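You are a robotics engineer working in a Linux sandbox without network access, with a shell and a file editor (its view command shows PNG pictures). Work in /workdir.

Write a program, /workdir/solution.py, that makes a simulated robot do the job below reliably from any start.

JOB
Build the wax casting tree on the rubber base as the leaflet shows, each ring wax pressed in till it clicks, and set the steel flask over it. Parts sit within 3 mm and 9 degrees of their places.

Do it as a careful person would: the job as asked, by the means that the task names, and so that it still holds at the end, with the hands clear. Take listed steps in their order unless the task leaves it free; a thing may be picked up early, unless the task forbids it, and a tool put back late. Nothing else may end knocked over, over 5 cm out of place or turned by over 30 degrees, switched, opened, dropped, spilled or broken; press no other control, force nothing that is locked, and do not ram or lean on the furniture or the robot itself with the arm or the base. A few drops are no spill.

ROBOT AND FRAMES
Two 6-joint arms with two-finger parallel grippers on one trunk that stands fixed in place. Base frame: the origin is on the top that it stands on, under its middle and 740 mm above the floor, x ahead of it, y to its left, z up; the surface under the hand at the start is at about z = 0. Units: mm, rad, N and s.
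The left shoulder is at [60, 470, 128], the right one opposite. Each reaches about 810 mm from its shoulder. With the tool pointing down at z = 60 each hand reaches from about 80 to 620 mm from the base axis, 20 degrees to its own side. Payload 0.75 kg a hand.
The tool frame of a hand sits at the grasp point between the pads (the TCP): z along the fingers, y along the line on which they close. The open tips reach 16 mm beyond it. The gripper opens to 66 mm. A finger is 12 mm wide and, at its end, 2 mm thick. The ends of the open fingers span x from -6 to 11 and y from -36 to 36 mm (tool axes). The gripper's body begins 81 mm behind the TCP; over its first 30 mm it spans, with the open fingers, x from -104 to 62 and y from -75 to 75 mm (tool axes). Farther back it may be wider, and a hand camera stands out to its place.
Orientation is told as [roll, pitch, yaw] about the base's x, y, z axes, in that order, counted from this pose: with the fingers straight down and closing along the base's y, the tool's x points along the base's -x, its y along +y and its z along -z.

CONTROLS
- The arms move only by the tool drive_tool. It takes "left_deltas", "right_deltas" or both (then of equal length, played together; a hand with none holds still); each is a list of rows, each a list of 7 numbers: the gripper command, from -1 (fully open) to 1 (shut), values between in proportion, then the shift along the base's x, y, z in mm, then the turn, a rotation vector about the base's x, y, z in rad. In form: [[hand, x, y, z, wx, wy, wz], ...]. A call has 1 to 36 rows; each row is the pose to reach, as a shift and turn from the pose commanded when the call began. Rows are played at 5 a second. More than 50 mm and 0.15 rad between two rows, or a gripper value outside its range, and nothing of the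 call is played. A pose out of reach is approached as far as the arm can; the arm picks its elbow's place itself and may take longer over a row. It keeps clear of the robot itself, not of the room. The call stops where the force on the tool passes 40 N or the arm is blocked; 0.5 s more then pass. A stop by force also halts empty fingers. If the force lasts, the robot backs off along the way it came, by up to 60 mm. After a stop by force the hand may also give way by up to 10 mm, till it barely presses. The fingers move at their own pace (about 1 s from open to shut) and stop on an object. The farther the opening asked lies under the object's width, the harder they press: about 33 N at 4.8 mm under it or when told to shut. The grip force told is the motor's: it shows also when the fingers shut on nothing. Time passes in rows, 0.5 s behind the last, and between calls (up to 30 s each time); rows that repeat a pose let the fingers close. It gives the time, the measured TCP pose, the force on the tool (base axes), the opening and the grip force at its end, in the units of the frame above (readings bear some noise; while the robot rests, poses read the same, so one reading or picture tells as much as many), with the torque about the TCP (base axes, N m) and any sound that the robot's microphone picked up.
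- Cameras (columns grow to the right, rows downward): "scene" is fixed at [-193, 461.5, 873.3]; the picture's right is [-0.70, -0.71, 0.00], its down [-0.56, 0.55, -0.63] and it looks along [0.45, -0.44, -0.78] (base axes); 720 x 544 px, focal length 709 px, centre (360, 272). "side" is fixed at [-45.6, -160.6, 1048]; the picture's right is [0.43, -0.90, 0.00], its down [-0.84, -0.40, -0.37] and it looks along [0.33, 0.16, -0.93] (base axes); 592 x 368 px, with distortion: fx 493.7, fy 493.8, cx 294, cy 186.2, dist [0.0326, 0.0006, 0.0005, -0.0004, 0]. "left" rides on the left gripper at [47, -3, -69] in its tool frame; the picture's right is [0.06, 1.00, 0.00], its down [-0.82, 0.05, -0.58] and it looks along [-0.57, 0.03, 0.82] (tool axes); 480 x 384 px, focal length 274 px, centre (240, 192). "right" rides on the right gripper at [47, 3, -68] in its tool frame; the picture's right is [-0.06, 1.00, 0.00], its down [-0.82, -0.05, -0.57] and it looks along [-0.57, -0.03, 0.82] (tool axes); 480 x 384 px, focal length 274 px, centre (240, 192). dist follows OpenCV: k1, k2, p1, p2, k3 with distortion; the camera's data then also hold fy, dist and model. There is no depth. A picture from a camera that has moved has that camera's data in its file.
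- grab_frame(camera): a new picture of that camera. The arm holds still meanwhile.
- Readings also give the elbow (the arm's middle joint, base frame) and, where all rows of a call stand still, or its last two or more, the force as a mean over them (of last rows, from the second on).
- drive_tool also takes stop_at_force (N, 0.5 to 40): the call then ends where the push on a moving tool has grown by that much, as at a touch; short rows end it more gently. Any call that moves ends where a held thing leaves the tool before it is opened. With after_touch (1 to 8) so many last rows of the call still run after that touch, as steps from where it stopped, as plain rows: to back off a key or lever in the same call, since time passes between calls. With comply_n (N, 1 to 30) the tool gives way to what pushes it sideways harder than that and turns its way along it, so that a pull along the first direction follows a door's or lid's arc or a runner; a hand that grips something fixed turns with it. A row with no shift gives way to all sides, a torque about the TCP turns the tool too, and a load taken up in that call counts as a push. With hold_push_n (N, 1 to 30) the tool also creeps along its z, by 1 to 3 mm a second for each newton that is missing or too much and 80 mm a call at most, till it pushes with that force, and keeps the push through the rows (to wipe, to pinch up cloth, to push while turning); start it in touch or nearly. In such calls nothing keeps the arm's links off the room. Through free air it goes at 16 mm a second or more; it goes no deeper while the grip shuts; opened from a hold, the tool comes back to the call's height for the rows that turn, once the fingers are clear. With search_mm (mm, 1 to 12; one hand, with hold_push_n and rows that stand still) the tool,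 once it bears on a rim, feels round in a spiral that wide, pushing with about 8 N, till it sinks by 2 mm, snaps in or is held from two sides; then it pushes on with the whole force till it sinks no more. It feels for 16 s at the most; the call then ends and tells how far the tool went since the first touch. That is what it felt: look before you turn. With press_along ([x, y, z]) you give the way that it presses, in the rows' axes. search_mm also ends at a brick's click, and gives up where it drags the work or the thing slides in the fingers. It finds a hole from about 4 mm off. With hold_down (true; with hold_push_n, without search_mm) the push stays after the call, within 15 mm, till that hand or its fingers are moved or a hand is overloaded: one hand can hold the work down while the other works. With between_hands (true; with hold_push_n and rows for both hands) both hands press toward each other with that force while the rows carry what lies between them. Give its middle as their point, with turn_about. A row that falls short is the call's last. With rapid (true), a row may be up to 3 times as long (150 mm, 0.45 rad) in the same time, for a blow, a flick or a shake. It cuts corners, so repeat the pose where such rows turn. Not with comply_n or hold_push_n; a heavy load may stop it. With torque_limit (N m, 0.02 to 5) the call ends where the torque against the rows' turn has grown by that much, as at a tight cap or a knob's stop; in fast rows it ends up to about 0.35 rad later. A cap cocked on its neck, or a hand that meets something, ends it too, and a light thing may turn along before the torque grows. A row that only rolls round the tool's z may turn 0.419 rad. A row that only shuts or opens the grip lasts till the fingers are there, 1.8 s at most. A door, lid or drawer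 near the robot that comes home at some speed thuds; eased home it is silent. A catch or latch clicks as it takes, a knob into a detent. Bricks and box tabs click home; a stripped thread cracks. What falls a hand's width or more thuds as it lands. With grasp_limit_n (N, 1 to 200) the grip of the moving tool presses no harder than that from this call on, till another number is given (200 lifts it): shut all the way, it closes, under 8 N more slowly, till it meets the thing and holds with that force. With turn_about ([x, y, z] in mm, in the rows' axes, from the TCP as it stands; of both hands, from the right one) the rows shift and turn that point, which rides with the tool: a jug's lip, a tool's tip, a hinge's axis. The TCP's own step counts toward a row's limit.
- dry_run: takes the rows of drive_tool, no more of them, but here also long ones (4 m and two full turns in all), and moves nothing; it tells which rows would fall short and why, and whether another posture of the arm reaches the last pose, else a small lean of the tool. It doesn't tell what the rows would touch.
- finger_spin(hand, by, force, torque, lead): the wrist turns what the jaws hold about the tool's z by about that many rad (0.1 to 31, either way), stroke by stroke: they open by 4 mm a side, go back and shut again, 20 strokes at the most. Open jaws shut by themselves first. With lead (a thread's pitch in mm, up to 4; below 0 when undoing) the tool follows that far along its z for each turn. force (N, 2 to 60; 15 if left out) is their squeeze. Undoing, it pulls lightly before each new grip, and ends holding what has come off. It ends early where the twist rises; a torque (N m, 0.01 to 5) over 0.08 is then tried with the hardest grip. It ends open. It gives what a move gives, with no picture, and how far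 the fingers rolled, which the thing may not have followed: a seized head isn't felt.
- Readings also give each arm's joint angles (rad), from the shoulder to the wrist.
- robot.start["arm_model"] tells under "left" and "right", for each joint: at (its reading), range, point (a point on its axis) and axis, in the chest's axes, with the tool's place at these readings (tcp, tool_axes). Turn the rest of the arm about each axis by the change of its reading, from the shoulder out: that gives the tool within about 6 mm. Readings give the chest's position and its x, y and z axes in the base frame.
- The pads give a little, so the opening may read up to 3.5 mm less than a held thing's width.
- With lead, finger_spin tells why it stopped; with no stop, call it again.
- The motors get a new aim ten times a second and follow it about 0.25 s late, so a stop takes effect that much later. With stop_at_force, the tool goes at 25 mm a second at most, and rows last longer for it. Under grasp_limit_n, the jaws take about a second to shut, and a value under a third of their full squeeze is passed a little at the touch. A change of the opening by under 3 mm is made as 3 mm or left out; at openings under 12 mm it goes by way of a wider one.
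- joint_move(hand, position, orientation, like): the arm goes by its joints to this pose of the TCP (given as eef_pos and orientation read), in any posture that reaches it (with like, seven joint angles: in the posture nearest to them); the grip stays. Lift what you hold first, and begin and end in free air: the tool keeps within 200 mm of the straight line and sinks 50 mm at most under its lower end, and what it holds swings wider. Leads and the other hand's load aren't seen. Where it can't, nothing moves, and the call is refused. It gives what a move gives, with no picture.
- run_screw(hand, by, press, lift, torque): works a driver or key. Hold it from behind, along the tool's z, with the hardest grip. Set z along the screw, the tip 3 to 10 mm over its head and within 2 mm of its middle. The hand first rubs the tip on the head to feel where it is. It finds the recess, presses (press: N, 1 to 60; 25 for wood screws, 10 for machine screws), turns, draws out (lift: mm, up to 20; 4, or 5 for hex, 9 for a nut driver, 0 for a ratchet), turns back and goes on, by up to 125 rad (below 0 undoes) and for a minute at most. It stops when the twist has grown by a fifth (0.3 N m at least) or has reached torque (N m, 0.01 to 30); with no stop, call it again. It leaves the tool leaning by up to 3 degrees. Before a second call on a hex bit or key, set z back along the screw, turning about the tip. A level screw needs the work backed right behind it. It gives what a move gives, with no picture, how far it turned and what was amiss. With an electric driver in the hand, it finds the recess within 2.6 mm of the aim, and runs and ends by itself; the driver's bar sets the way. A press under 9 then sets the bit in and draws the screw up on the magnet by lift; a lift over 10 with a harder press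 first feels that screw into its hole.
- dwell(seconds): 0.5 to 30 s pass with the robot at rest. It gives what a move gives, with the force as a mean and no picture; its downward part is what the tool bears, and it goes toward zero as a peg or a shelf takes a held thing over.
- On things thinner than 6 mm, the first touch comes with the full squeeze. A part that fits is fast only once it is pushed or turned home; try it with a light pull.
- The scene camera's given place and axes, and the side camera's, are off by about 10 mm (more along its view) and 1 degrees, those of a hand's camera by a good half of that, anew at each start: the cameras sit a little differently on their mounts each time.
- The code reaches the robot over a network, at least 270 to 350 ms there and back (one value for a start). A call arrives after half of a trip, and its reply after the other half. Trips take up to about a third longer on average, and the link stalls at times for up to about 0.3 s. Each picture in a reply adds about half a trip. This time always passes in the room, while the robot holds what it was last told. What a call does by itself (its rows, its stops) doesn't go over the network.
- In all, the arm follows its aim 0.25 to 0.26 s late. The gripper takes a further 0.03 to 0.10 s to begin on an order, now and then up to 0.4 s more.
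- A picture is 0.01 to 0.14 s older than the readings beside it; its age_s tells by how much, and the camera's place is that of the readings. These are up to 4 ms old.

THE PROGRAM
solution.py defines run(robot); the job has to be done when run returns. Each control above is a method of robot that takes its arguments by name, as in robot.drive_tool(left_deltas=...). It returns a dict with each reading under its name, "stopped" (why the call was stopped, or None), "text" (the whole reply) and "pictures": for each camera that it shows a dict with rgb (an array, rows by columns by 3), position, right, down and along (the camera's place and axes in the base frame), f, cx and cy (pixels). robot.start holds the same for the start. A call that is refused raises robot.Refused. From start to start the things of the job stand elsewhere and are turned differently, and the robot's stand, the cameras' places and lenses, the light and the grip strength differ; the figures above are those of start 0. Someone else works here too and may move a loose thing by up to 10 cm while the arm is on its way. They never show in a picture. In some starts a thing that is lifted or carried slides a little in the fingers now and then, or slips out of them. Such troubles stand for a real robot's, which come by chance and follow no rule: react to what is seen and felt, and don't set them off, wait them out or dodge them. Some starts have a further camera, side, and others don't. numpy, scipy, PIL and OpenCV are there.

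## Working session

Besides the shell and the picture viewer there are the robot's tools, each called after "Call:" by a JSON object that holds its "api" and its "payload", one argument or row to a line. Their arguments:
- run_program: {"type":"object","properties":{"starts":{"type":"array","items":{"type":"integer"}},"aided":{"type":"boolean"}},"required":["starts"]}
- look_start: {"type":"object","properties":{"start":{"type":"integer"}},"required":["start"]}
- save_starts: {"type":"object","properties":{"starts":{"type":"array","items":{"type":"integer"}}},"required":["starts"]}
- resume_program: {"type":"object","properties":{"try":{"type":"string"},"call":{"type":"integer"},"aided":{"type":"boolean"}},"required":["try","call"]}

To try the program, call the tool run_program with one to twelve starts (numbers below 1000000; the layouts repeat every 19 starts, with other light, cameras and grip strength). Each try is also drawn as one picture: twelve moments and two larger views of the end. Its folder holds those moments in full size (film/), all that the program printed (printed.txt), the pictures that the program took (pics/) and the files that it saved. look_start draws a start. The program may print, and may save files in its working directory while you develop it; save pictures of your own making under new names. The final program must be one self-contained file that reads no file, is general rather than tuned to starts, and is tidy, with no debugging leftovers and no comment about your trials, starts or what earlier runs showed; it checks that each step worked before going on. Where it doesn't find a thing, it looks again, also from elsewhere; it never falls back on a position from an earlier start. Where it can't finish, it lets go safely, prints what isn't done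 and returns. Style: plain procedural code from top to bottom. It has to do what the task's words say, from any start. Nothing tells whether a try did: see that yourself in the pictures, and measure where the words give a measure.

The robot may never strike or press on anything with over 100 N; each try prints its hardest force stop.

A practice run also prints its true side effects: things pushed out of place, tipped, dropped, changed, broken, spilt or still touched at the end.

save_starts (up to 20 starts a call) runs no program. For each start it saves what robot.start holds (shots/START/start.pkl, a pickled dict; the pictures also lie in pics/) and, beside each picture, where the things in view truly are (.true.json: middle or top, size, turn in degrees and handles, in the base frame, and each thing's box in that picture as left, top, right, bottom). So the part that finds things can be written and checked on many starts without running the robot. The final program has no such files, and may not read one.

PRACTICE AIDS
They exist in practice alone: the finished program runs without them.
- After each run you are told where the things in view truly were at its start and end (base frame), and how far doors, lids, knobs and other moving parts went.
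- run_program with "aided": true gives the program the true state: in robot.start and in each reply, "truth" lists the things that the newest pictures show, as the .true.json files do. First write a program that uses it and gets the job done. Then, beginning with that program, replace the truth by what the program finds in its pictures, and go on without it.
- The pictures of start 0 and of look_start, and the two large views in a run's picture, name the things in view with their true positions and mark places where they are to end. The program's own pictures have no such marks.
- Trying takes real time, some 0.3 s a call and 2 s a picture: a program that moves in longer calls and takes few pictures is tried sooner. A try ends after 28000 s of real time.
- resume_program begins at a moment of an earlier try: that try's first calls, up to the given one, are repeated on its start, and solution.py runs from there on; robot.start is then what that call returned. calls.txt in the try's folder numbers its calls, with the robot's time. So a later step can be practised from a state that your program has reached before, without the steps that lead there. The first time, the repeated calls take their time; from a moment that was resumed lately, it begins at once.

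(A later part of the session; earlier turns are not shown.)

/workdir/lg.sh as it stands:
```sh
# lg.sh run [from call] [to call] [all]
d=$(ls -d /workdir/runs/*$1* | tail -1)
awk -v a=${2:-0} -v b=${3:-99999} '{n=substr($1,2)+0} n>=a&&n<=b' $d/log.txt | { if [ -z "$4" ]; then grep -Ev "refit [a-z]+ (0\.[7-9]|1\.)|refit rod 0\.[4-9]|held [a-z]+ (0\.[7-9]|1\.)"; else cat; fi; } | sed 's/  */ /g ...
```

```bash
cd /workdir && ./lg.sh 040_start28 207 256 all; ls runs/040_start28/v | sort -n | tr '\n' ' ' | tail -c 300; cat show.py sh2.py; sed -n '/^#21[0-9] /,/^#254 /p' runs/040_start28/replies.txt | cut -c1-150
```

```text
#207 refit base 1.00 370 [-0.17 -0.02 -0.62 0.04 -0.07 0. ] [-0.45 -0.05 0. 0. ]
#207 refit runner 0.90 257 [-0.14 0.04 -0.21 -0.32 -0.42 0.14] [0.43 -0.34 0.18 0.14]
#207 refit blue 1.00 131 [-0.54 -0.12 0.28 -0.29 -1.92 0.36] [0.28 -0.29 -1.92 0.36]
#207 CHECKPOINT mounted real 444s sim 380s
#210 refit base 1.00 390 [0.46 0.01 0.08 -0.02 -0.01 0. ] [-0.37 -0.07 -0.01 0. ]
#210 refit runner 0.92 284 [-0.48 0.13 -0.27 0.21 0.05 -0.01] [0.16 -0.13 0.23 -0.01]
#210 refit blue 1.00 128 [-0.21 -0.03 0.18 -0.46 -0.82 0.34] [0.2 -0.38 -1.06 0.34]
#210 refit blue 0.97 132 [-0.01 0.77 0.04 -0.43 -1.86 -0.76] [0.15 -0.18 -1.81 -0.76]
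#210 ASKEW? blue [-1.23 0.02 0.28 -0.54 -0.81 3.52] 5.117139928966494
#210 ASKEW? blue [0.67 -0.01 0.06 -0.38 -1.56 4.83] 6.425096452146546
#213 refit base 1.00 328 [-0.15 0.08 0.14 0.08 0.02 -0. ] [-0.22 0.01 0.01 0. ]
#213 refit runner 0.89 321 [-0.33 0.14 -0.06 0.41 -0.07 -0.07] [0.1 0.28 0.15 -0.07]
#213 refit blue 0.89 195 [0.26 -0.06 -0.09 0.55 1.48 -1.06] [0.1 0.16 0.42 -1.06]
#215 refit base 1.00 358 [0.19 0.17 0.15 -0.01 -0.03 0. ] [0.15 -0.01 -0.01 0. ]
#215 refit runner 0.93 370 [0.02 -0.07 0.09 -0.24 0.24 0.05] [0.19 0.04 0.39 0.05]
#215 refit blue 0.94 198 [0.25 -0.02 -0.14 -0.17 -1.8 1.81] [-0.03 -0.01 -1.38 1.82]
#217 refit base 1.00 362 [-0.09 0.04 0.37 -0.01 -0.01 0. ] [0.37 -0.01 -0.02 0. ]
#217 refit runner 0.89 445 [0.02 0.13 0.17 0.49 -0.24 0.08] [0.36 0.53 0.15 0.08]
#217 refit blue 0.96 208 [0.3 0.12 -0.04 -0.08 -1.14 0.06] [-0.07 -0.08 -2.52 0.04]
#219 gripped blue 5.5 7.2 [0.02 0.4 -1.58 -0.32 -0.12 0.14]
#221 refit base 0.97 328 [0.08 0.15 0.02 0. -0.02 0. ] [0.02 -0.01 -0.04 0. ]
#221 refit runner 0.90 470 [0.44 0.54 0.28 3.1 -1.54 0.41] [0.64 3.64 -1.39 0.42]
#221 refit blue 0.91 231 [-0.36 0.08 0.08 0.65 -0.83 0.31] [0.01 0.6 -3.34 0.13]
#221 STRAIGHTEN [1.24 1.53 0. -0. 0. -5.05]
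#223 refit base 1.00 353 [0.07 -0.23 -0.24 0.01 0.01 0. ] [-0.24 0. -0.03 -0. ]
#223 refit runner 0.92 426 [0.07 0.31 -0.2 -1.7 -0.91 1.93] [0.43 1.97 -2.23 1.96]
#223 refit blue 0.95 193 [0.35 1.51 0. -0.46 -2.28 -2.22] [0. -0.46 -2.28 -2.22]
#223 STRAIGHTEN [0.2 -0.56 0. -0. 0. -0.2 ]
#228 refit base 1.00 384 [-0.13 -0.31 -0.32 -0.08 0.02 -0. ] [-0.25 -0.08 -0.01 0. ]
#228 refit runner 0.83 284 [0.16 -0.59 -0.23 -1.86 2.49 -0.74] [0.2 0.13 0.29 -0.78]
#228 refit blue 0.99 130 [-0.63 -1.7 0.25 0.31 1.25 -0.16] [0.18 -0.31 -1.09 -0.16]
#228 refit blue 0.96 135 [0.05 0.46 0. -0.14 0.87 4.03] [0.15 -0.21 -0.95 4.03]
#228 ASKEW? blue [-0.08 -0.26 0.15 -0.17 -0.8 -0.65] -0.7777847613347394
#228 ASKEW? blue [-0.07 0.5 0.19 -0.13 -0.64 10.58] 10.453847284113886
#232 refit base 1.00 349 [-0.94 -0.36 0.73 0.09 0.02 -0. ] [0.48 0.01 0.01 0. ]
#232 refit runner 0.89 326 [-0.24 -0.01 -0.16 -0.61 -0.51 -0.03] [0.04 -0.47 -0.22 -0.03]
#232 refit blue 0.91 171 [0.32 -0.22 -0.11 0.09 1.64 1.94] [0.03 -0.09 0.68 1.95]
#234 refit base 1.00 366 [-0.07 0.28 0.25 0. 0.01 0. ] [0.25 0.01 0.02 0. ]
#234 refit runner 0.88 390 [0.14 -0.07 0.24 0.16 -0.83 -0.03] [0.29 -0.31 -1.05 -0.03]
#234 refit blue 0.97 183 [-0.02 -0.05 -0.08 0.13 1.67 0.31] [-0.05 0.04 2.34 0.31]
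#238 refit base 1.00 326 [-0.06 -0.43 -0.42 -0.03 -0.02 0. ] [-0.42 -0.02 -0.01 0. ]
#238 refit runner 0.87 449 [0.01 -0.15 -0.05 -0.72 0.34 -0.08] [0.24 -1.03 -0.71 -0.07]
#238 refit blue 0.98 206 [-0.26 -0.03 0.03 -0.25 0.46 0.66] [-0.03 -0.22 2.79 0.61]
#242 gripped blue 5.5 7.7 [-0.7 0.18 -1.8 -0.05 -0.27 -0.11]
#244 refit base 0.96 326 [-0.11 -0.05 -0.03 0. 0. -0. ] [-0.03 -0.02 -0. -0. ]
#244 refit runner 0.84 449 [-0.22 -1.08 0.41 -0.96 2.08 3.07] [0.65 -1.98 1.35 3.1 ]
#244 refit blue 0.73 177 [0.8 0.14 0.09 0.43 -0.06 -2.38] [0.07 0.1 2.7 -2.46]
#244 STRAIGHTEN [0.2 -1.52 0. 0. -0. -14.06]
#246 refit base 0.95 383 [0.08 -0.03 0.04 -0.01 -0.02 0. ] [0.04 -0.03 -0.03 0. ]
#246 refit runner 0.92 397 [-0.42 -0.03 -0.24 -0.43 1. -1.06] [0.41 -2.43 2.31 -1.07]
#246 refit blue 0.73 175 [0.65 -0.18 0.12 0.13 2.05 -1.71] [0.12 0.13 2.05 -1.71]
#246 STRAIGHTEN [-0.71 -1.04 0. 0. -0. 2.74]
#248 refit base 0.97 382 [-0.03 -0.02 -0.01 0. -0. -0. ] [-0.01 -0.03 -0.03 0. ]
#248 refit runner 0.86 403 [0.12 -0.39 0.05 -0.24 -0.59 1.17] [0.46 -2.67 1.72 1.1 ]
#248 refit blue 0.67 155 [1.49 -0.51 0.09 -0.3 -2.26 -2.56] [0.09 -0.3 -2.26 -2.56]
#248 STRAIGHTEN [-0.72 -0.92 0. 0. 0. 1.46]
#254 refit base 1.00 419 [0.04 0.04 -0.7 0.02 0.01 -0. ] [-0.39 -0.01 -0.01 0. ]
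#254 refit runner 0.86 305 [0.69 0.8 -0.1 3.08 -1.52 0.76] [0.36 0.38 0.16 0.74]
#254 refit blue 0.00 137 [0.25 0.21 -0.18 0.24 1.11 0.01] [0. -0. -0. -0.]
#254 SETBACK the blue ring does not show where it was 
#254 CHECKPOINT setback real 526s sim 468s
pkl 166.pkl 171.pkl 173.pkl 175.pkl 180.pkl 183.pkl 186.pkl 188.pkl 190.pkl 195.pkl 197.pkl 199.pkl 204.pkl 207.pkl 210.pkl 213.pkl 215.pkl 217.pkl 221.pkl 223.pkl 228.pkl 232.pkl 234.pkl 238.pkl 244.pkl 246.pkl 248.pkl 254.pkl 258.pkl 260.pkl 262.pkl 264.pkl 266.pkl 268.pkl 270.pkl 272.pkl 274.pkl # show.py folder n[,n..] [scale] [crop radius] [cols] ; crop centred on the held thing / fingertips ; add 'r' to n for raw
from dv import *
f=sys.argv[1];f=[d.split('/')[-1] for d in sorted(glob.glob(f'/workdir/runs/*{f}*'))][-1]
sc=float(sys.argv[3]) if len(sys.argv)>3 else 1;r=int(sys.argv[4]) if len(sys.argv)>4 else 0;ims=[]
for n in sys.argv[2].split(','):
    pic=load_pic(f,int(n.rstrip('r')))
    ims.append(overlay(pic,[] if 'r' in n else None,sc,(apply(pic.hand,[0,0,15]),r) if r else None))
mont(ims,'/workdir/pics/m.png',int(sys.argv[5]) if len(sys.argv)>5 else max(1,min(len(ims),1500//ims[0].shape[1])))
from dv import *
ims=[]
for f,n in [a.split(':') for a in sys.argv[3:]]:
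    f=sorted(glob.glob(f'runs/*{f}'))[-1][5:];n=min(picnums(f),key=lambda m:abs(m-int(n)));pic=load_pic(f,n)
    ims.append(overlay(pic,None,float(sys.argv[1]),(apply(pic.hand,[0,0,10]),int(sys.argv[2])) if int(sys.argv[2]) else None))
mont(ims,'pics/m.png',max(1,min(len(ims),1500//ims[0].shape[1])))
#211 t388.0 drive {'left_deltas': 2} [206.3, 10.7, 118.7] F[1.8, -7.6, 2.4] o18.5 g0.1 
#212 t392.6 drive {'left_deltas': 18} [202.6, -20.1, 116.4] F[0.9, -1.6, 4.2] o18.5 g0.0 
#214 t395.6 drive {'left_deltas': 8} [202.1, -18.9, 84.5] F[-0.3, -1.7, 4.8] o18.5 g0.1 
#216 t398.1 drive {'left_deltas': 6} [202.6, -19.3, 64.9] F[1.0, -1.2, 3.9] o18.5 g0.0 
#218 t400.2 drive {'left_deltas': 3} [201.7, -20.2, 60.6] F[0.0, 0.5, 3.6] o18.5 g0.1 
#219 t402.8 drive {'left_deltas': 2, 'grasp_limit_n': 7} [201.5, -19.9, 59.9] F[1.4, -2.3, 3.9] o5.5 g7.2 
#220 t404.0 drive {'left_deltas': 2, 'grasp_limit_n': 12} [201.3, -19.9, 59.7] F[0.8, -2.3, 3.1] o5.5 g12.4 
#222 t406.1 drive {'left_deltas': 4} [201.9, -19.2, 60.2] F[3.8, -17.7, -0.4] o5.5 g12.1 
#224 t408.1 drive {'left_deltas': 2} [202.7, -18.2, 60.7] F[1.6, -5.3, -3.9] o15.5 g0.0 
#225 t412.2 drive {'left_deltas': 16} [202.5, -18.1, 115.9] F[0.2, -2.7, -6.4] o15.5 g0.1 
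#226 t416.5 drive {'left_deltas': 17} [203.8, 10.6, 119.5] F[2.3, -8.1, 2.8] o15.5 g0.0 
#227 t418.2 drive {'left_deltas': 2} [203.6, 10.8, 119.2] F[1.9, -7.6, 1.4] o53.5 g0.0 
#229 t420.8 drive {'right_deltas': 2} [343.4, -455.6, 250.9] F[-0.7, 0.6, -0.2] o17.5 g0.1 
#230 t427.2 drive {'left_deltas': 27} [350.9, 454.2, 258.0] F[9.5, -1.5, 3.8] o53.5 g0.0 
#231 t432.3 drive {'right_deltas': 21} [213.5, 52.8, 109.6] F[1.6, 7.1, 2.4] o17.5 g0.0 
#233 t435.0 drive {'right_deltas': 6} [214.0, 51.3, 85.2] F[0.7, 1.0, 3.2] o17.5 g0.1 
#235 t437.6 drive {'right_deltas': 6} [212.9, 52.9, 64.4] F[0.2, 1.5, 4.3] o17.5 g0.0 
#236 t439.0 drive {'right_deltas': 3} [213.2, 52.2, 62.3] F[4.0, 14.6, -0.9] o17.5 g0.2 
#237 t440.5 drive {'right_deltas': 3} [213.4, 52.6, 62.6] F[5.9, 18.4, -0.9] o17.5 g0.1 
#239 t442.5 drive {'right_deltas': 3} [212.4, 51.1, 60.6] F[-5.2, -15.6, -0.3] o17.5 g0.0 
#240 t444.0 drive {'right_deltas': 3} [212.8, 52.3, 60.3] F[-4.6, -16.1, -1.1] o17.5 g0.2 
#241 t445.4 drive {'right_deltas': 3} [213.5, 52.1, 59.2] F[4.5, 11.6, -1.0] o17.5 g0.0 
#242 t447.6 drive {'right_deltas': 2, 'grasp_limit_n': 7} [213.5, 52.0, 59.6] F[3.8, 13.2, -0.5] o5.5 g7.7 
#243 t448.8 drive {'right_deltas': 2, 'grasp_limit_n': 12} [213.4, 51.5, 59.7] F[-0.1, 0.7, -0.5] o5.5 g11.9 
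#245 t451.8 drive {'right_deltas': 7} [214.7, 51.0, 59.2] F[2.9, 11.6, -0.2] o5.5 g11.5 
#247 t453.9 drive {'right_deltas': 3} [213.8, 50.6, 59.2] F[5.5, 19.3, 1.0] o5.5 g12.1 
#249 t456.0 drive {'right_deltas': 3} [213.4, 50.5, 59.2] F[5.7, 19.1, 1.4] o5.2 g12.1 
#250 t457.4 drive {'right_deltas': 2} [213.2, 49.7, 59.1] F[2.3, 7.6, -1.2] o15.2 g0.0 
#251 t461.7 drive {'right_deltas': 17} [212.7, 47.5, 110.6] F[2.7, 3.2, -5.2] o15.2 g0.1 
#252 t466.2 drive {'right_deltas': 17} [205.0, 22.5, 113.9] F[3.6, 12.4, 1.7] o15.2 g0.1 
#253 t467.8 drive {'right_deltas': 2} [205.0, 21.8, 110.5] F[3.3, 11.2, -0.3] o53.2 g0.1 
#255 t471.2 drive {'right_deltas': 8} [204.9, 20.8, 137.0] F[0.6, 5.3, -4.3] o53.2 g0.1 
#256 t472.7 drive {'right_deltas': 3} [199.9, -5.6, 143.5] F[3.7, 15.0, 0.1] o53.2 g0.1 
#257 t474.2 drive {'right_deltas': 2} [199.6, -6.1, 142.8] F[4.5, 14.5, 2.4] o66.0 g0.0 
#259 t480.6 drive {'right_deltas': 23} [161.2, -31.4, 99.8] F[-0.3, 11.6, -1.0] o66.0 g0.0 
#261 t485.6 drive {'right_deltas': 16} [231.5, -51.5, 106.7] F[-5.2, -5.8, 0.9] o66.0 g0.0 
#263 t489.1 drive {'right_deltas': 9} [251.8, -9.4, 105.7] F[-10.1, -13.8, -0.7] o66.0 g0.0 
#265 t494.1 drive {'right_deltas': 16} [210.4, 6.9, 184.0] F[2.6, 4.9, -3.0] o66.0 g0.1 
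#267 t496.1 drive {'right_deltas': 3} [237.4, 2.8, 115.0] F[6.9, 16.5, 0.0] o66.0 g0.1 
#269 t501.4 drive {'right_deltas': 19} [294.1, -33.3, 105.4] F[1.0, 1.2, 4.3] o66.0 g0.1 
#271 t504.6 drive {'right_deltas': 9} [239.3, -68.2, 98.2] F[6.9, 8.7, -3.2] o66.0 g0.0 
#273 t508.7 drive {'right_deltas': 13} [173.3, -36.2, 101.9] F[-1.2, -8.3, 0.7] o66.0 g0.1 
#275 t516.1 drive {'right_deltas': 8} [172.4, -38.1, 132.2] F[0.9, 1.0, -6.9] o66.0 g0.0 
#276 t519.2 drive {'right_deltas': 8} [172.3, -40.0, 162.7] F[0.1, 2.6, -6.4] o66.0 g0.0 
#277 t527.5 drive {'right_deltas': 18} [348.2, -456.2, 253.5] F[1.7, 0.4, -4.1] o66.0 g0.1 
```

```bash
cd /workdir && ./py show.py 040_start28 228r,232r,238r,244r,246r,248r,254r,260r 1.5 125
```

```text
(no output)
```

View /workdir/pics/m.png

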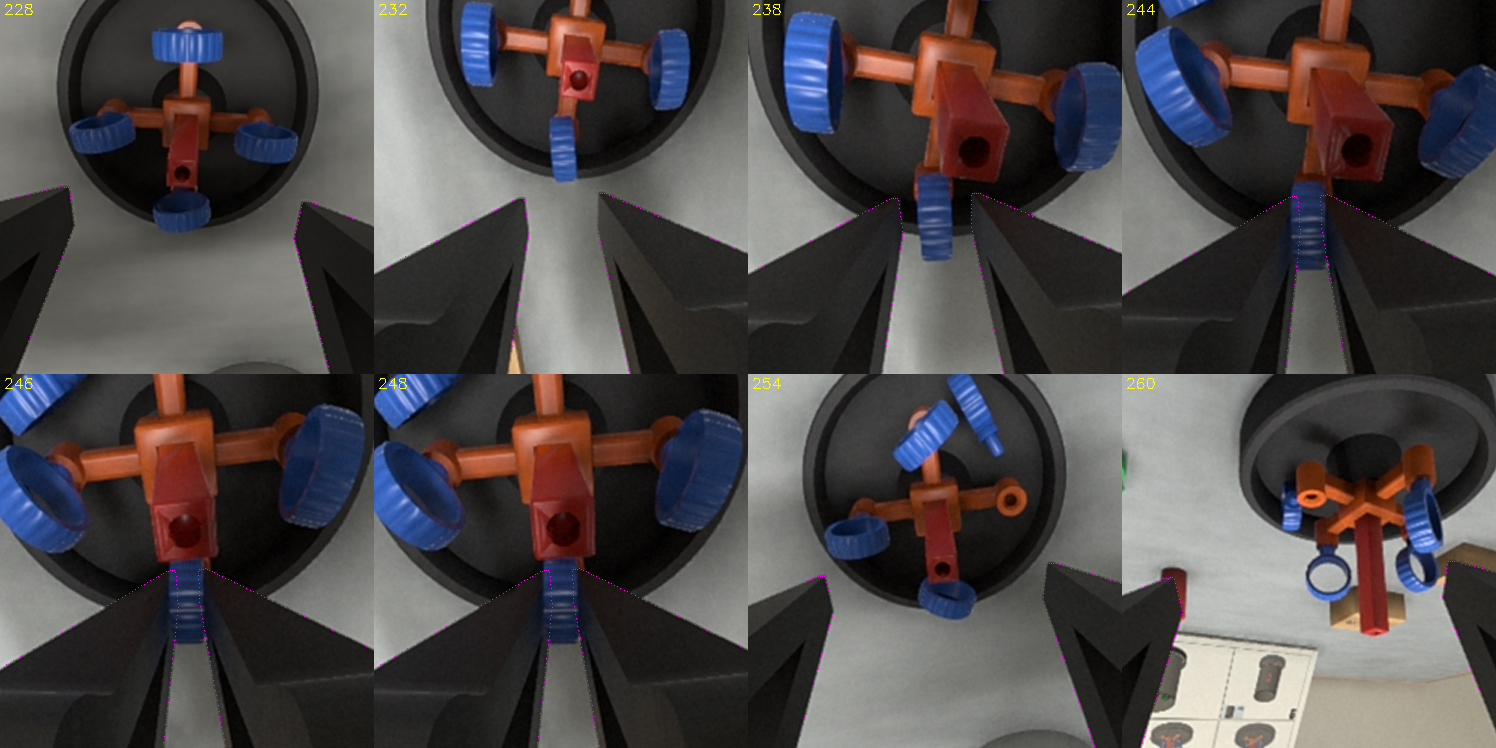

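```bash
cd /workdir && for s in 31 33 36; do echo == $s; ./lg.sh 040_start$s 100 400 | grep -Ev "SLIDE|CHECKPOINT|neither arm" | head -48; done
```

```text
== 31
#100 PECK runner [-0.56 0.51 -8.15 0.75 0.08 0.16] [8. -16. -0.8]
#106 PLAN blue left 8 None [343.4 -40.87 46.86] 21.3 [-0. -0.25 -0.97] [0. 0. 1.]
#113 refit blue 0.68 101 [-0.41 0.02 0.66 0.01 0. 0.03] [-0.1 -0.02 -0. 0.03]
#115 gripped blue 21.1 4.3 [0.62 0.42 -0.93 -0.05 -0.04 -0.3 ]
#123 PEEK [0. 0. 0.]
#130 PECK blue [-0.73 -0.43 -4.22 1.69 -0.78 0.06] [6.9 -13.6 -2.5]
#133 PEEK [0. 0. 0.]
#137 PECK blue [-0.02 -0.27 -6.39 -0.29 0.48 -0.03] [9.9 -20. -0.2]
#140 PLAN blue left 12 None [309.1 -57.51 46.77] 7.4 [0.25 -0. -0.97] [0. 0. 1.]
#150 gripped blue 6.4 14.1 [-0.53 1.19 0.43 -0.26 0.04 0.06]
#157 PEEK [0. -7.5 0. ]
#165 PECK blue [-0.24 -0.49 -1.25 0.06 -0.26 -0.34] [-1.3 0.8 5.8]
#168 PEEK [1.5 -9. 0. ]
#176 PECK blue [-0.88 -0.95 -1.37 1.05 -0.28 -0.76] [0.9 -3.6 3.4]
#179 PEEK [1.5 -7.5 0. ]
#188 PECK blue [0.82 -0.36 -3.23 -0.42 0.61 -1.96] [-0.2 0.5 5.8]
#189 SEAT 0 8 -0.04
#191 refit runner 0.66 90 [-0.65 -0.21 -0.11 0.4 0.4 2.19] [0.01 0.39 -0.01 2.19]
#191 PEEK [0. -7.5 0. ]
#199 PECK blue [-2.83 -1.94 0.29 -7.31 2.4 -0.66] [-4.4 4.9 4.3]
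#202 PEEK [0. -9. 0.]
#208 PECK blue [-0.24 -0.87 -6.16 0.92 -0.9 -0.24] [4.6 -7.6 -1.3]
#211 PLAN blue left 6 None [328.23 -6.56 46.14] 7.4 [-0. 0. -1.] [0. 0. 1.]
#220 gripped blue 5.4 6.7 [0.15 -0.57 -1.18 -0.19 -0.03 -0.02]
#227 PEEK [0. 0. 0.]
#234 slid? 0.42 0.46 0.2
#234 held blue 0.42 269 [0.18 0.07 -0.13 -0.5 -0.37 0.32]
#234 SETBACK the blue ring does not show in the fingers 
#237 slid? 0.67 0.69 0.3
#237 held blue 0.67 267 [-0.44 0.08 -0.14 -0.66 0.56 0.07]
#252 make_out blue [250.21 72.68 7.51] 0.89 [0.9 0.9 0.9 0.9 0.89 0.89 0.83 0.82] [251.31 74.57 8.35] [-0.92 0.01 0.39]
#252 FOUND blue None [251.31 74.57 8.35]
#252 PLAN blue left 6 None [328.1 -6.77 47.47] 7.4 [-0. 0. -1.] [0. 0. 1.]
#262 gripped blue 5.4 7.6 [-0.21 -0.71 -0.67 0.07 -0.01 -0.27]
#269 PEEK [0. 0. 0.]
#274 PECK blue [-0.06 1.23 -5.57 -8.68 3.34 -0.43] [-7.3 11.9 0.6]
#277 PEEK [0. 0. 0.]
#281 slid? 0.51 0.65 0.8
#281 SLID
#281 held blue 0.65 146 [0. 0. 0. 0. 0. 0.]
#281 PECK blue [-0.06 0.76 -5.72 10.91 -5.26 2.68] [11.8 -22.8 0.2]
#284 PEEK [0. 0. 0.]
#289 slid? 0.69 0.79 0.3
#289 held blue 0.69 248 [0.08 0.02 -0.13 -0.72 -0.26 0.72]
#289 refit runner 0.41 525 [0.16 0.1 -0.28 -2.76 4.64 0.44] [0.45 -1.99 5.03 0.4 ]
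#289 SETBACK the orange runner does not show where it was 
#298 slid? 0.71 0.79 0.3
#298 PEEK [0. 0. 0.]
== 33
#102 gripped rod 6.7 33.1 [6.54 0.06 -4.81 -0.15 0.57 -0.35]
#104 slid? 0.75 0.78 7.2
#104 SLID
#105 SETBACK the right arm did not get there: stopped in row 4 (right hand): the held thing left the tool; the commanded pose is now the mea
#120 make_out rod [369.55 120.29 55.23] 0.63 [0.67 0.63 0.61 0.6 0.59 0.4 0.27 0.2 ] [368.51 121.75 2.8 ] [0.01 -0.01 1. ]
#120 FOUND rod racked [368.48 121.76 4. ]
#123 hole 0.91 [-0.26 0.19 0. 0. 0. 0.86] 58.54046964189247
#123 PLAN rod right 11 None [346.98 -172.18 5.38] 8.0 [-0.48 0. -0.88] [0. 0. 1.]
#126 SETBACK the red rod does not show where it was 
#139 make_out rod [369.71 119.98 55.7 ] 0.69 [0.64 0.6 0.59 0.57 0.49 0.38 0.32 0.21] [369.31 122.06 79.02] [-0.02 -0.01 -1. ]
#139 FOUND rod racked [368.79 123.4 4. ]
#142 hole 0.93 [-0.31 0.14 0. -0. -0. -0.55] 57.99030652415179
#142 PLAN rod right 11 None [347.11 -171.9 5.54] 8.0 [0. 0.48 -0.88] [0. 0. 1.]
#145 SETBACK the red rod does not show where it was 
#158 make_out rod [369.67 119.88 55.25] 0.66 [0.69 0.65 0.59 0.56 0.44 0.38 0.31 0.27] [369.02 121.16 78.66] [-0.02 0.01 -1. ]
#158 FOUND rod racked [369.72 122.98 4. ]
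#161 hole 0.88 [-0.3 0.19 0. -0. -0. -0.24] 57.747749779210764
#161 PLAN rod right 13 None [346.78 -172.41 5.34] 8.0 [-0.71 0. -0.71] [0. 0. 1.]
#164 SETBACK the red rod does not show where it was 
#177 make_out rod [369.56 119.57 55.39] 0.66 [0.69 0.65 0.63 0.6 0.55 0.41 0.37 0.27] [368.82 121.71 2.52] [0.01 0.01 1. ]
#177 FOUND rod racked [368.83 121.78 4. ]
#180 hole 0.92 [-0.3 0.1 0. 0. 0. 0.28] 58.028837334566404
#180 PLAN rod right 11 None [347.07 -171.92 6.14] 8.0 [0.48 -0. -0.88] [0. 0. 1.]
#183 SETBACK the red rod does not show where it was 
#196 make_out rod [369.64 119.84 55.38] 0.62 [0.62 0.58 0.56 0.48 0.39 0.28 0.2 0.16] [368.38 120.5 78.66] [-0.03 -0.02 -1. ]
#196 FOUND rod racked [369.93 122.64 4. ]
#199 hole 0.92 [-0.28 0.18 -0. 0. 0. 0.18] 58.21265537967709
#199 PLAN rod right 13 None [346.84 -172.39 5.32] 8.0 [-0.71 0. -0.71] [0. 0. 1.]
#213 gripped rod 6.8 33.2 [0.17 0.25 -0.71 0. -0.02 -0.11]
#219 hole 0.84 [0.28 0.4 -0. 0. 0. 0.09] 58.30469157595134
#219 PEEK [-16.5 16.5 0. ]
#229 PECK rod [1.29 -0.42 -5.03 -0.08 -1.2 -0.34] [2.4 2. 4.1]
#233 PLAN runner left 11 upright [180. 20. 0.] 23.4 [0. -0. -1.] [0. 0. 1.]
#249 gripped runner 22.6 33.0 [0.43 -0.38 -0.22 0.05 -0.09 -0.19]
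#259 PLAN runner right 8 None [348.22 -171.63 21.58] 23.4 [0. -0. -1.] [0. 0. 1.]
#269 gripped runner 22.6 33.1 [-0.64 0.28 -1.14 -0.15 -0.16 -0.07]
#275 PEEK [13.5 4.5 0. ]
#280 PECK runner [-0.5 -0.28 -5.21 -0.32 0.3 0.14] [-2.9 -1.4 2.3]
#286 PLAN blue right 17 None [371.06 -186.52 47.09] 21.3 [-0. -0.61 -0.8 ] [0. 0. 1.]
#297 gripped blue 21.1 5.2 [1.52 -0.85 -0.55 0.09 0.14 -0.25]
#305 PEEK [0. 0. 0.]
#310 PECK blue [0.32 1.23 -6.13 -1.83 1.57 -0.64] [-0.7 0.3 3.9]
#313 refit blue 0.17 172 [3.4 0.28 0.15 -0.07 -0.3 82.25] [0.15 -0.07 -0.3 82.25]
#313 SETBACK the blue ring does not show where it was 
#317 refit blue 0.19 172 [6.05 -0.45 0.19 -0.66 -1.98 32.33] [0.19 -0.66 -1.98 32.33]
#319 refit blue 0.02 294 [1.5 2.23 0.02 1.21 -1.1 11.36] [0.02 1.21 -1.1 11.36]
#321 refit blue 0.07 274 [-0.1 -0.92 -0.27 -0.5 -0.81 -81.27] [-0.27 -0.5 -0.81 -81.27]
#323 refit blue 0.14 102 [-0.81 0.75 -0.32 0.27 -0.19 35.86] [-0.32 0.27 -0.19 35.86]
== 36
#104 PECK runner [0.39 0.48 -7.18 1.22 -1.1 -0.15] [-0.1 15. -3. ]
#113 PLAN blue left 11 None [91.3 -130.16 50.02] 21.3 [-0. -0.48 -0.88] [0. 0. 1.]
#125 gripped blue 21.1 5.9 [0.16 0.44 -0.62 0.02 0.14 -0.07]
#128 SEAT 0 10 0.16
#132 PEEK [0. 0. 0.]
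#137 PECK blue [-0.55 -0.43 -6.83 0.51 -0.15 0.19] [-3. 13. 1.4]
#140 PLAN blue right 19 None [80.13 -166.84 50.33] 21.3 [-0. -0.61 -0.8 ] [0. 0. 1.]
#156 gripped blue 21.1 6.3 [-0.27 0.79 0.35 -0.33 0.07 0.03]
#165 PEEK [0. 0. 0.]
#170 PECK blue [0.12 0.35 -5.3 -0.3 -3.09 0. ] [-2. 1.2 4.6]
#173 PLAN blue right 26 None [52.37 -118.11 47.02] 21.3 [-0. -0.71 -0.71] [0. 0. 1.]
#188 gripped blue 21.1 6.0 [-0.88 0.1 0.22 -0.12 -0.26 -0.2 ]
#196 PEEK [0. 0. 0.]
#202 PECK blue [-0.1 0.2 -6.1 2.14 1. 0.17] [-1.4 1.4 3.2]
#205 PLAN blue left 25 None [41.02 -155.81 47. ] 21.3 [-0. -0.48 -0.88] [0. 0. 1.]
#215 gripped blue 21.1 5.3 [-0.78 0.6 -1.07 -0.15 -0.12 0.12]
#218 SEAT 0 13 0.16
#222 PEEK [0. 0. 0.]
#227 refit runner 0.68 280 [-0.72 -0.9 -0.32 -1.97 -2.01 -2.89] [0.18 -2.1 -0.94 -2.91]
#227 PECK blue [0.8 -1.47 -4.35 -1.19 -0.49 0. ] [1. -12.3 3.9]
#228 SEAT 0 12 0.08
#230 PEEK [0. 0. 0.]
#230 SEAT 0 9 -0.04
#238 PECK blue [-0.94 0.05 -4.08 -1.47 -0.88 0.14] [2.9 -17.2 -1. ]
#239 SEAT 0 10 0.04
#241 PEEK [0. 0. 0.]
#247 PECK blue [0.06 -0.22 -5.06 1.31 1.2 0.29] [0. 3.7 1. ]
#250 refit blue 0.17 153 [-0.58 0.54 0.03 -0.42 -0.96 -34.72] [0.03 -0.42 -0.96 -34.72]
#250 SETBACK the blue ring does not show where it was 
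#255 refit blue 0.02 114 [-0.52 0.56 -0.03 -0.01 -0.02 -0.27] [-0.03 -0.01 -0.02 -0.27]
#257 refit blue 0.00 119 [0. 0. 0. 0. 0. 0.] [0. 0. 0. 0.]
#259 refit blue 0.00 101 [0. 0. 0. 0. -0. -0.] [0. 0. -0. -0.]
#261 refit blue 0.00 217 [0. 0. 0. 0. 0. 0.] [0. 0. 0. 0.]
#272 make_out blue [38.62 -131.41 9.07] 0.75 [0.77 0.75 0.74 0.7 0.68 0.67 0.57 0.5 ] [37.11 -129.56 8.17] [0. 1. 0.]
#272 FOUND blue None [37.11 -129.56 8.17]
```

```bash
cd /workdir && for s in 25 30; do echo == $s; ./lg.sh 040_start$s 100 400 | grep -Ev "SLIDE|CHECKPOINT|neither arm" | head -48; done
```

```text
== 25
#105 PLAN blue left 6 None [320.76 -2.97 47.72] 21.3 [0. 0. -1.] [0. 0. 1.]
#108 refit blue 0.00 0 [0. 0. 0. 0. 0. 0.] [0. 0. 0. 0.]
#110 refit blue 0.00 0 [0. 0. 0. 0. 0. 0.] [0. 0. 0. 0.]
#114 gripped blue 21.2 5.6 [0.09 0.72 -1.71 0.02 -0.03 -0.14]
#121 PEEK [-6. -4.5 0. ]
#129 PECK blue [-0.83 0.56 -6.65 -0.05 -0.18 -0.36] [1.9 -3.3 3.8]
#132 PLAN blue left 7 None [295.41 -31.16 47.29] 7.4 [-0. 0. -1.] [0. 0. 1.]
#143 gripped blue 5.3 6.8 [0.05 -0.25 -1.26 0.02 -0.07 -0.06]
#151 PEEK [0. 0. 0.]
#158 slid? 0.70 0.80 0.1
#158 SLID
#158 PECK blue [-0.33 3.5 -3.87 -0.03 -2. -3.74] [7.8 -16.5 3.3]
#161 PEEK [0. 0. 0.]
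#168 slid? 0.52 0.58 1.1
#168 held blue 0.52 200 [-1.03 0.06 -0.24 -0.06 -0.02 -1.59]
#168 PECK blue [-0.57 2.48 -4.24 0.97 -1.55 -0.81] [9. -19.1 0.1]
#171 PEEK [0. 0. 0.]
#178 slid? 0.48 0.50 0.9
#178 held blue 0.48 155 [-0.2 0.27 0.03 0.52 -0.07 -1.7 ]
#178 PECK blue [-1.03 2.98 -4.65 0.08 -0.23 -1.19] [8.2 -16.8 0.7]
#181 PEEK [0. 0. 0.]
#187 slid? 0.39 0.42 0.6
#187 held blue 0.39 77 [-0.96 0.12 -0.36 0.65 0.76 0.02]
#187 SETBACK the blue ring does not show in the fingers 
#199 FOUND blue lying [395.98 -58.01 4. ]
#199 PLAN blue left 7 None [295.82 -34.48 47.72] 7.4 [-0. 0. -1.] [0. 0. 1.]
#211 gripped blue 6.2 7.7 [-1.28 -0.13 -0.35 -0.08 -0.14 -0.33]
#218 PEEK [0. 7.5 0. ]
#226 PECK blue [0.14 -0.48 -7.89 -4.06 -0.42 0.04] [-1.2 1.5 4.4]
#229 PLAN blue left 7 None [293.74 19.8 47.29] 7.4 [-0. 0. -1.] [0. 0. 1.]
#239 gripped blue 5.3 6.7 [-0.18 0.36 -1.13 0.16 -0.05 -0.14]
#246 PEEK [0. -7.5 0. ]
#252 PECK blue [1.13 -0.32 -6.56 -1.85 -0.13 0.09] [7.8 -13.5 -1.3]
#255 PLAN blue right 36 lying [480. -340. 4.] 3.8 [-0. -1. -0.] [0. 0. 1.]
#274 gripped blue 5.3 6.6 [0.16 0.26 2.27 0.31 0.1 -0.04]
#274 SETBACK the fingers did not close on the blue ring 
#276 PLAN blue right 34 lying [480. -340. 4.] 3.8 [-0. -1. -0.] [0. 0. 1.]
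#293 gripped blue 5.3 7.0 [-0.33 1.1 4.02 0.05 -0. -0.1 ]
#293 SETBACK the fingers did not close on the blue ring 
== 30
#101 PECK runner [-0.48 0.38 -5.66 0.1 0.67 0.1 ] [7.7 -15.3 0.5]
#107 PLAN blue left 6 None [335.3 -4.26 48.32] 21.3 [0. 0. -1.] [0. 0. 1.]
#116 gripped blue 21.3 5.1 [-0.43 -0.36 -0.72 0.08 0.05 -0.11]
#123 PEEK [-1.5 -6. 0. ]
#128 PECK blue [-0.92 0.32 -6.56 -0.49 0.02 0.04] [10.1 -17.6 1.1]
#131 PLAN blue left 6 None [301.32 -21.95 48.22] 7.4 [-0. 0. -1.] [0. 0. 1.]
#140 gripped blue 5.6 6.8 [-0.02 -1.17 -1.47 0.23 -0.06 -0.02]
#147 PEEK [0. 0. 0.]
#153 SETBACK the left arm did not get there: stopped in row 3 (left hand): the held thing left the tool; the commanded pose is now the measu
#206 FOUND blue lying [484.28 -587.16 4. ]
#206 PLAN blue left 6 None [300.86 -21.73 48.98] 7.4 [-0. 0. -1.] [0. 0. 1.]
#216 gripped blue 5.3 6.3 [-0.15 -0.28 -0.83 0.13 0.07 -0.13]
#223 PEEK [0. 1.5 0. ]
#230 PECK blue [0.52 0.96 -4.33 -0.12 -0.46 0.48] [0.6 -1.9 5.9]
#233 PEEK [0. 3. 0.]
#240 PECK blue [0.35 -0.23 -7.15 -0.07 -0.51 0.4 ] [-5.4 8.8 0.1]
#243 PLAN blue left 9 None [328.86 34.24 48.01] 7.4 [0.25 -0. -0.97] [0. 0. 1.]
#252 gripped blue 6.2 8.6 [0.19 0.15 -0.21 -0.11 0.12 0.09]
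#259 PEEK [0. 0. 0.]
#266 refit runner 0.51 456 [0.39 -0.48 -0.12 -3.88 2.67 0.74] [0.37 -4.44 2.58 0.75]
#266 SETBACK the orange runner does not show where it was 
#273 PEEK [0. 0. 0.]
#280 PECK blue [0.81 0.01 -7.23 -0.05 0.03 0.06] [1.5 -1.6 4.2]
#283 PLAN blue right 29 lying [480. -400. 4.] 21.3 [0.13 -0.95 -0.3 ] [0. 0. 1.]
#299 gripped blue 0.0 3.8 [9.68 17.58 6.7 -1.22 -0.36 0.82]
#299 SETBACK the fingers did not close on the blue ring 
```

```bash
cd /workdir && for r in runs/039_* runs/040_*; do echo "$r: $(grep -E 'PLAN (blue)|gripped blue|PECK blue|STRAIGHT' $r/log.txt | awk '/PLAN/{printf " | "} /gripped/{printf "g%s/%s ",$4,$5} /PECK/{printf "p"} /STRAIGHT/{printf "s"}' | cut -c1-200)"; done; cat src/p1.py | sed -n 60,254p
```

```text
runs/039_start21:  | g19.6/4.5 p | g6.7/5.5 p | g6.3/20.1 p | g18.9/7.5 pg5.5/8.0 sssg6.3/8.2 ssg19.2/8.7 sss | g21.5/5.0 pg21.1/6.6 ssg19.2/6.1 sssssssss
runs/039_start24:  | g18.9/8.2 pp | g5.4/6.3 p | g5.4/5.9 p | g21.1/7.3 pg21.4/7.8 ssssssssss
runs/039_start27:  | g18.5/9.0  | g21.0/7.7 p | g5.2/6.6 p | g6.3/15.7 p | g21.0/8.1 ppg5.2/6.4 ssg18.9/8.9 sssg18.5/8.7 g21.3/9.2 ssss
runs/039_start31:  | g21.1/5.5 p | g6.2/9.2  | g6.2/18.1  | g5.4/6.6  | g6.2/17.9 
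runs/039_start33: 
runs/039_start35:  | g20.9/8.3 p | g20.9/7.9 p | g21.2/5.5  | g21.2/5.5 p | g20.9/7.9  | g20.9/7.8 pss
runs/039_start36:  | g21.1/5.7 pp | g21.1/5.8 p | g21.1/6.1 p | g21.1/5.6  | g21.3/5.6 p | g4.8/5.7  | g21.1/5.7 pg6.5/18.1 ssg21.4/6.1 ssssssssssssss
runs/039_start37:  | g20.8/4.3 p | g20.8/5.8 pp | g20.8/6.4  | g20.8/8.1 p | g6.8/11.1 pg21.2/8.4 ssssssssss
runs/040_start25:  | g21.2/5.6 p | g5.3/6.8 ppp | g6.2/7.7 p | g5.3/6.7 p | g5.3/6.6  | g5.3/7.0 
runs/040_start26:  | g21.1/5.3 pp | g5.5/6.7 pp | g6.9/7.2 p | g20.9/8.2 pg21.6/5.0 sssg21.3/8.6 sssg21.6/5.8 sssss
runs/040_start28:  | g21.2/4.6 p | g6.8/9.8 p | g5.5/7.8 p | g21.0/6.0 pg5.5/7.2 ssg5.5/7.7 sss
runs/040_start29:  | g21.1/7.5 p | g5.3/6.3 p | g5.3/6.6 p | g21.1/7.3 pg5.3/8.0 ssg21.4/6.6 ssssssssss
runs/040_start30:  | g21.3/5.1 p | g5.6/6.8  | g5.3/6.3 pp | g6.2/8.6 p | g0.0/3.8 
runs/040_start31:  | g21.1/4.3 pp | g6.4/14.1 ppppp | g5.4/6.7  | g5.4/7.6 pppp | g5.4/6.9 p
runs/040_start32:  | g21.0/7.5 p | g5.2/8.4 p | g6.7/6.9 p | g21.0/7.9 pg6.1/26.9 sssg21.2/9.0 sssssssssss
runs/040_start33:  | g21.1/5.2 p | g20.9/7.9 p | g21.2/5.7  | g21.0/7.7 p | g21.0/7.6 ppp
runs/040_start34:  | g6.8/5.9 p | g6.6/17.0 p | g6.8/5.5 p | g6.8/8.4 pg5.5/4.5 sssg5.5/7.0 sssg5.5/7.4 ssg21.3/8.8 ssg21.3/7.2 ssssss
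runs/040_start36:  | g21.1/5.9 p | g21.1/6.3 p | g21.1/6.0 p | g21.1/5.3 ppp
    return np.linalg.norm(v, axis=-1)


def first(row):
    return row[0]


def apart(A, B):
    return norm(A[:2, 3] - B[:2, 3])


def yaw_of(T):
    return np.arctan2(T[1, 0], T[0, 0])


def on_table(x, y, yaw=0.):
    return shift(x, y) @ turn(z=yaw)


def upright(T):
    return shift(*T[:3, 3]) @ turn(z=yaw_of(T))


def trust(sigmas, frame=np.eye(4), T=None):
    """Information matrix of a pose T that may shift along and turn about the frame's axes by so much."""
    A = np.kron(np.eye(2), frame[:3, :3].T)
    if T is not None:
        A[:3, 3:] = np.cross(frame[:3, 3] - T[:3, 3], frame[:3, :3].T)
    return A.T @ np.diag(np.asarray(sigmas, float) ** -2) @ A


# ---------------------------------------------------------------- shapes

def circle(count):
    a = np.arange(count) * 2 * PI / count
    return np.c_[np.cos(a), np.sin(a), 0 * a]


def grid(x0, x1, y0, y1, step):
    return np.mgrid[x0:x1 + 1e-6:step, y0:y1 + 1e-6:step].reshape(2, -1).T


def subdivide(rows, step):
    out = []
    for a, b in zip(rows, rows[1:]):
        n = max(1, int(np.ceil(norm(b - a).max() / step)))
        out += [a + (b - a) * k / n for k in range(n)]
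    return np.array(out + [rows[-1]])


def loft(loops, step=7):
    """Outward-facing quads that join a series of closed loops."""
    G = np.asarray(loops, float)
    G = subdivide(subdivide(np.concatenate([G, G[:, :1]], 1), step).swapaxes(0, 1), step)
    Q = np.stack([G[:-1, :-1], G[1:, :-1], G[1:, 1:], G[:-1, 1:]], 2).reshape(-1, 4, 3)
    volume = (np.cross(Q[:, 2] - Q[:, 0], Q[:, 3] - Q[:, 1]) * Q.mean(1)).sum()
    return Q if volume > 0 else Q[:, ::-1]


def lathe(profile, sides=24):
    """A profile of (radius, z) spun about z; four sides give a square bar."""
    a = (np.arange(sides) + .5) * 2 * PI / sides
    k = 2 ** .5 if sides == 4 else 1 + (PI / sides) ** 2 / 5
    return loft([np.c_[r * k * np.cos(a), r * k * np.sin(a), np.full(sides, z)] for r, z in profile])


def stack(sections, step=7):
    """A solid through rectangles given as (x0, x1, y0, y1, z)."""
    L = [np.array([[a, c, z], [b, c, z], [b, d, z], [a, d, z]], float) for a, b, c, d, z in sections]
    return loft([L[0] * 0 + L[0].mean(0)] + L + [L[-1] * 0 + L[-1].mean(0)], step)


def box(x0, x1, y0, y1, z0, z1):
    return stack([(x0, x1, y0, y1, z0), (x0, x1, y0, y1, z1)])


def tube(r0, r1, z0, z1, bevel=0.):
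    b = max(bevel, .01)
    return [(r0, z0), (r1 - b, z0), (r1, z0 + b), (r1, z1 - b), (r1 - b, z1), (r0, z1), (r0, z0)]


def mesh(*solids, dots=2):
    """Faces of the solids, a cloud of points on them, and points along their convex edges with both faces' normals."""
    normals, edges = [], []
    for Q in solids:
        N = np.cross(Q[:, 2] - Q[:, 0], Q[:, 3] - Q[:, 1])
        N /= norm(N)[:, None]
        normals.append(N)
        A, B = Q.reshape(-1, 3), np.roll(Q, -1, 1).reshape(-1, 3)
        real = norm(B - A) > 1e-6
        A, B, N = A[real], B[real], np.repeat(N, 4, 0)[real]
        i, j = cKDTree(A + B).query_pairs(1e-5, output_type='ndarray').T
        convex = (np.cross(N[i], N[j]) * (B - A)[i]).sum(1) > .01 * norm(B - A)[i]
        for a, b, n1, n2 in zip(A[i[convex]], B[i[convex]], N[i[convex]], N[j[convex]]):
            n = int(np.ceil(norm(b - a) / 1.5))
            edges += [(a + (b - a) * (k + .5) / n, (b - a) / n, n1, n2) for k in range(n)]
    quads = np.concatenate(solids)
    corners = np.linspace(*np.linspace(quads[:, :2], quads[:, :1:-1], dots).transpose(2, 0, 1, 3), dots).reshape(-1, 3)
    cloud = corners[np.unique((corners / 2.5).round(), axis=0, return_index=True)[1]]
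    low, high = corners.min(0), corners.max(0)
    return Record(quads=quads, normals=np.concatenate(normals), centres=quads.mean(1), edges=np.array(edges),
                  cloud=cloud, middle=(low + high) / 2, radius=norm(corners - (low + high) / 2).max())


def ring_mesh(*head):
    """A ring in the xz plane about its origin, with its stem along -z."""
    band = apply(turn(x=PI / 2), lathe(tube(8.5, 10.52, -3.55, 3.55, .5), 40))
    stem = lathe([(0, -STEM_TIP), (1.5, -STEM_TIP), (2, 2.5 - STEM_TIP), (2, -COLLAR), (3.6, -COLLAR),
                  (3.6, -11.7), (2.6, -11.7), (2.6, -10.2), (0, -10.2)], 16)
    return mesh(band, stem, *head)


def runner_mesh():
    branch = [box(7.5, 23.3, -2.9, 2.9, .8, 5.95),
              lathe([(0, 0), (5.12, 0), (5.12, 11.95), (0, 11.95)]) + [BRANCH, 0, 0]]
    return mesh(lathe(tube(4.3, 8.27, 0, 11.95, .55), 4),
                *[apply(quarter, solid) for solid in branch for quarter in QUARTERS])


QUARTERS = [turn(z=k * PI / 2) for k in range(4)]
BRANCH = 27.5      # from a runner's middle to its sockets
COLLAR = 13.7      # from a ring's middle to the collar that seats on a socket
STEM_TIP = 20.7    # from a ring's middle to the end of its stem
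FINGER = [(-4.9, 4.9, 0, 1.9, 0), (-28.6, 17.8, 6.6, 30.6, -65), (-32, 25, 7.8, 31, -77), (-32, 25, 9, 31, -96)]
SHAPES = dict(
    base=mesh(lathe([(0, 0), (52.4, 0), (52.4, 15.8), (51.7, 16.5), (48, 16.5), (47, 5), (14, 5), (10, 22),
                     (0, 22)], 64)),
    rod=mesh(box(-4, 4, -4, 4, 0, 76)),
    runner=runner_mesh(),
    spacer=mesh(lathe(tube(6, 8.9, 0, 34, .2), 32)),
    blue=ring_mesh(),
    green=ring_mesh(box(-6.5, 6.5, -4.9, 4.9, 8.7, 12)),
    purple=ring_mesh(lathe([(0, 8.3), (5.3, 8.3), (7.25, 10.55), (6, 13.95), (0, 13.95)])),
    flask=mesh(lathe(tube(42.8, 44.9, 0, 120), 64)),
    rack=mesh(box(-15.7, 15.7, -110, 110, 0, 16.3), dots=4),
    block=mesh(box(-19.7, 19.7, -24.7, 24.7, 0, 23.7), dots=4),
    leaflet=mesh(stack([(0, 193, -210, 210, 0), (134, 136, -210, 210, 265)], 14)),
    post=mesh(lathe([(0, 0), (52, 0), (52, 45), (40, 75), (28, 110), (28, 400), (0, 400)])),
    pedestal=mesh(lathe([(0, 0), (124, 0), (124, 26), (112, 98), (65, 100), (65, 150), (0, 150)])),
    finger=mesh(stack(FINGER)),
    thumb=mesh(stack([(a, b, -d, -c, z) for a, b, c, d, z in FINGER])))

# The ways that each kind of thing rests: its pose over a spot of the table,
# and the turn about the vertical after which it looks the same (0: any turn).
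RESTS = dict(
    base=dict(upright=(shift(), 0)),
    flask=dict(upright=(shift(), 0)),
    rod=dict(racked=(shift(z=4), PI / 2), upright=(shift(), PI / 2), lying=(shift(0, 38, 4) @ turn(x=PI / 2), PI)),
    runner=dict(upright=(shift(), PI / 2), inverted=(shift(z=12) @ turn(x=PI), PI / 2)),
    spacer=dict(upright=(shift(), 0), lying=(shift(0, 17, 9) @ turn(x=PI / 2), PI)),
    blue=dict(racked=(shift(z=16 + COLLAR), PI), lying=(shift(z=4) @ turn(x=PI / 2), 2 * PI)),
    green=dict(lying=(shift(z=4.5) @ turn(x=1.52), 2 * PI)),
    purple=dict(lying=(shift(z=5.4) @ turn(x=1.43), 2 * PI)))
KINDS = dict(black=['base'], red=['rod', 'spacer'], orange=['runner'], yellow=['runner'],
             blue=['blue'], green=['green'], purple=['purple'])


def new_thing(kind, colour, T, rest=None):
    """A thing's pose T counts from its owner: the table (None), another thing or an arm."""
    return Record(kind=kind, colour=colour, shape=SHAPES[kind], T=T, rest=rest, owner=None, seat=None, clicked=False)


def title(thing):
    return f'{thing.colour} {"ring" if thing.kind == thing.colour else thing.kind}'


def place(thing):
    return thing.T if thing.owner is None else place(thing.owner) @ thing.T


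def put(thing, T, owner):
    thing.T, thing.owner = (T if owner is None else inv(place(owner)) @ T), owner


def all_but(*things):
    return [t for t in world.things if not any(t is u for u in things)]


def part(kind, colour):
    return next(t for t in world.things if (t.kind, t.colour) == (kind, colour))


def loose(kind, colour):
    return [t for t in world.things if (t.kind, t.colour) == (kind, colour) and t.owner is None]


def load(owner):
    """All that an arm holds, or that is mounted on a thing."""
    return [u for t in world.things if t.owner is owner for u in [t] + load(t)]


def tree():
    return [world.base] + load(world.base)
```

```bash
cd /workdir && ./py show.py 040_start25 146,151,158,161,168,178,187,187r 1.5 125
```

```text
(no output)
```

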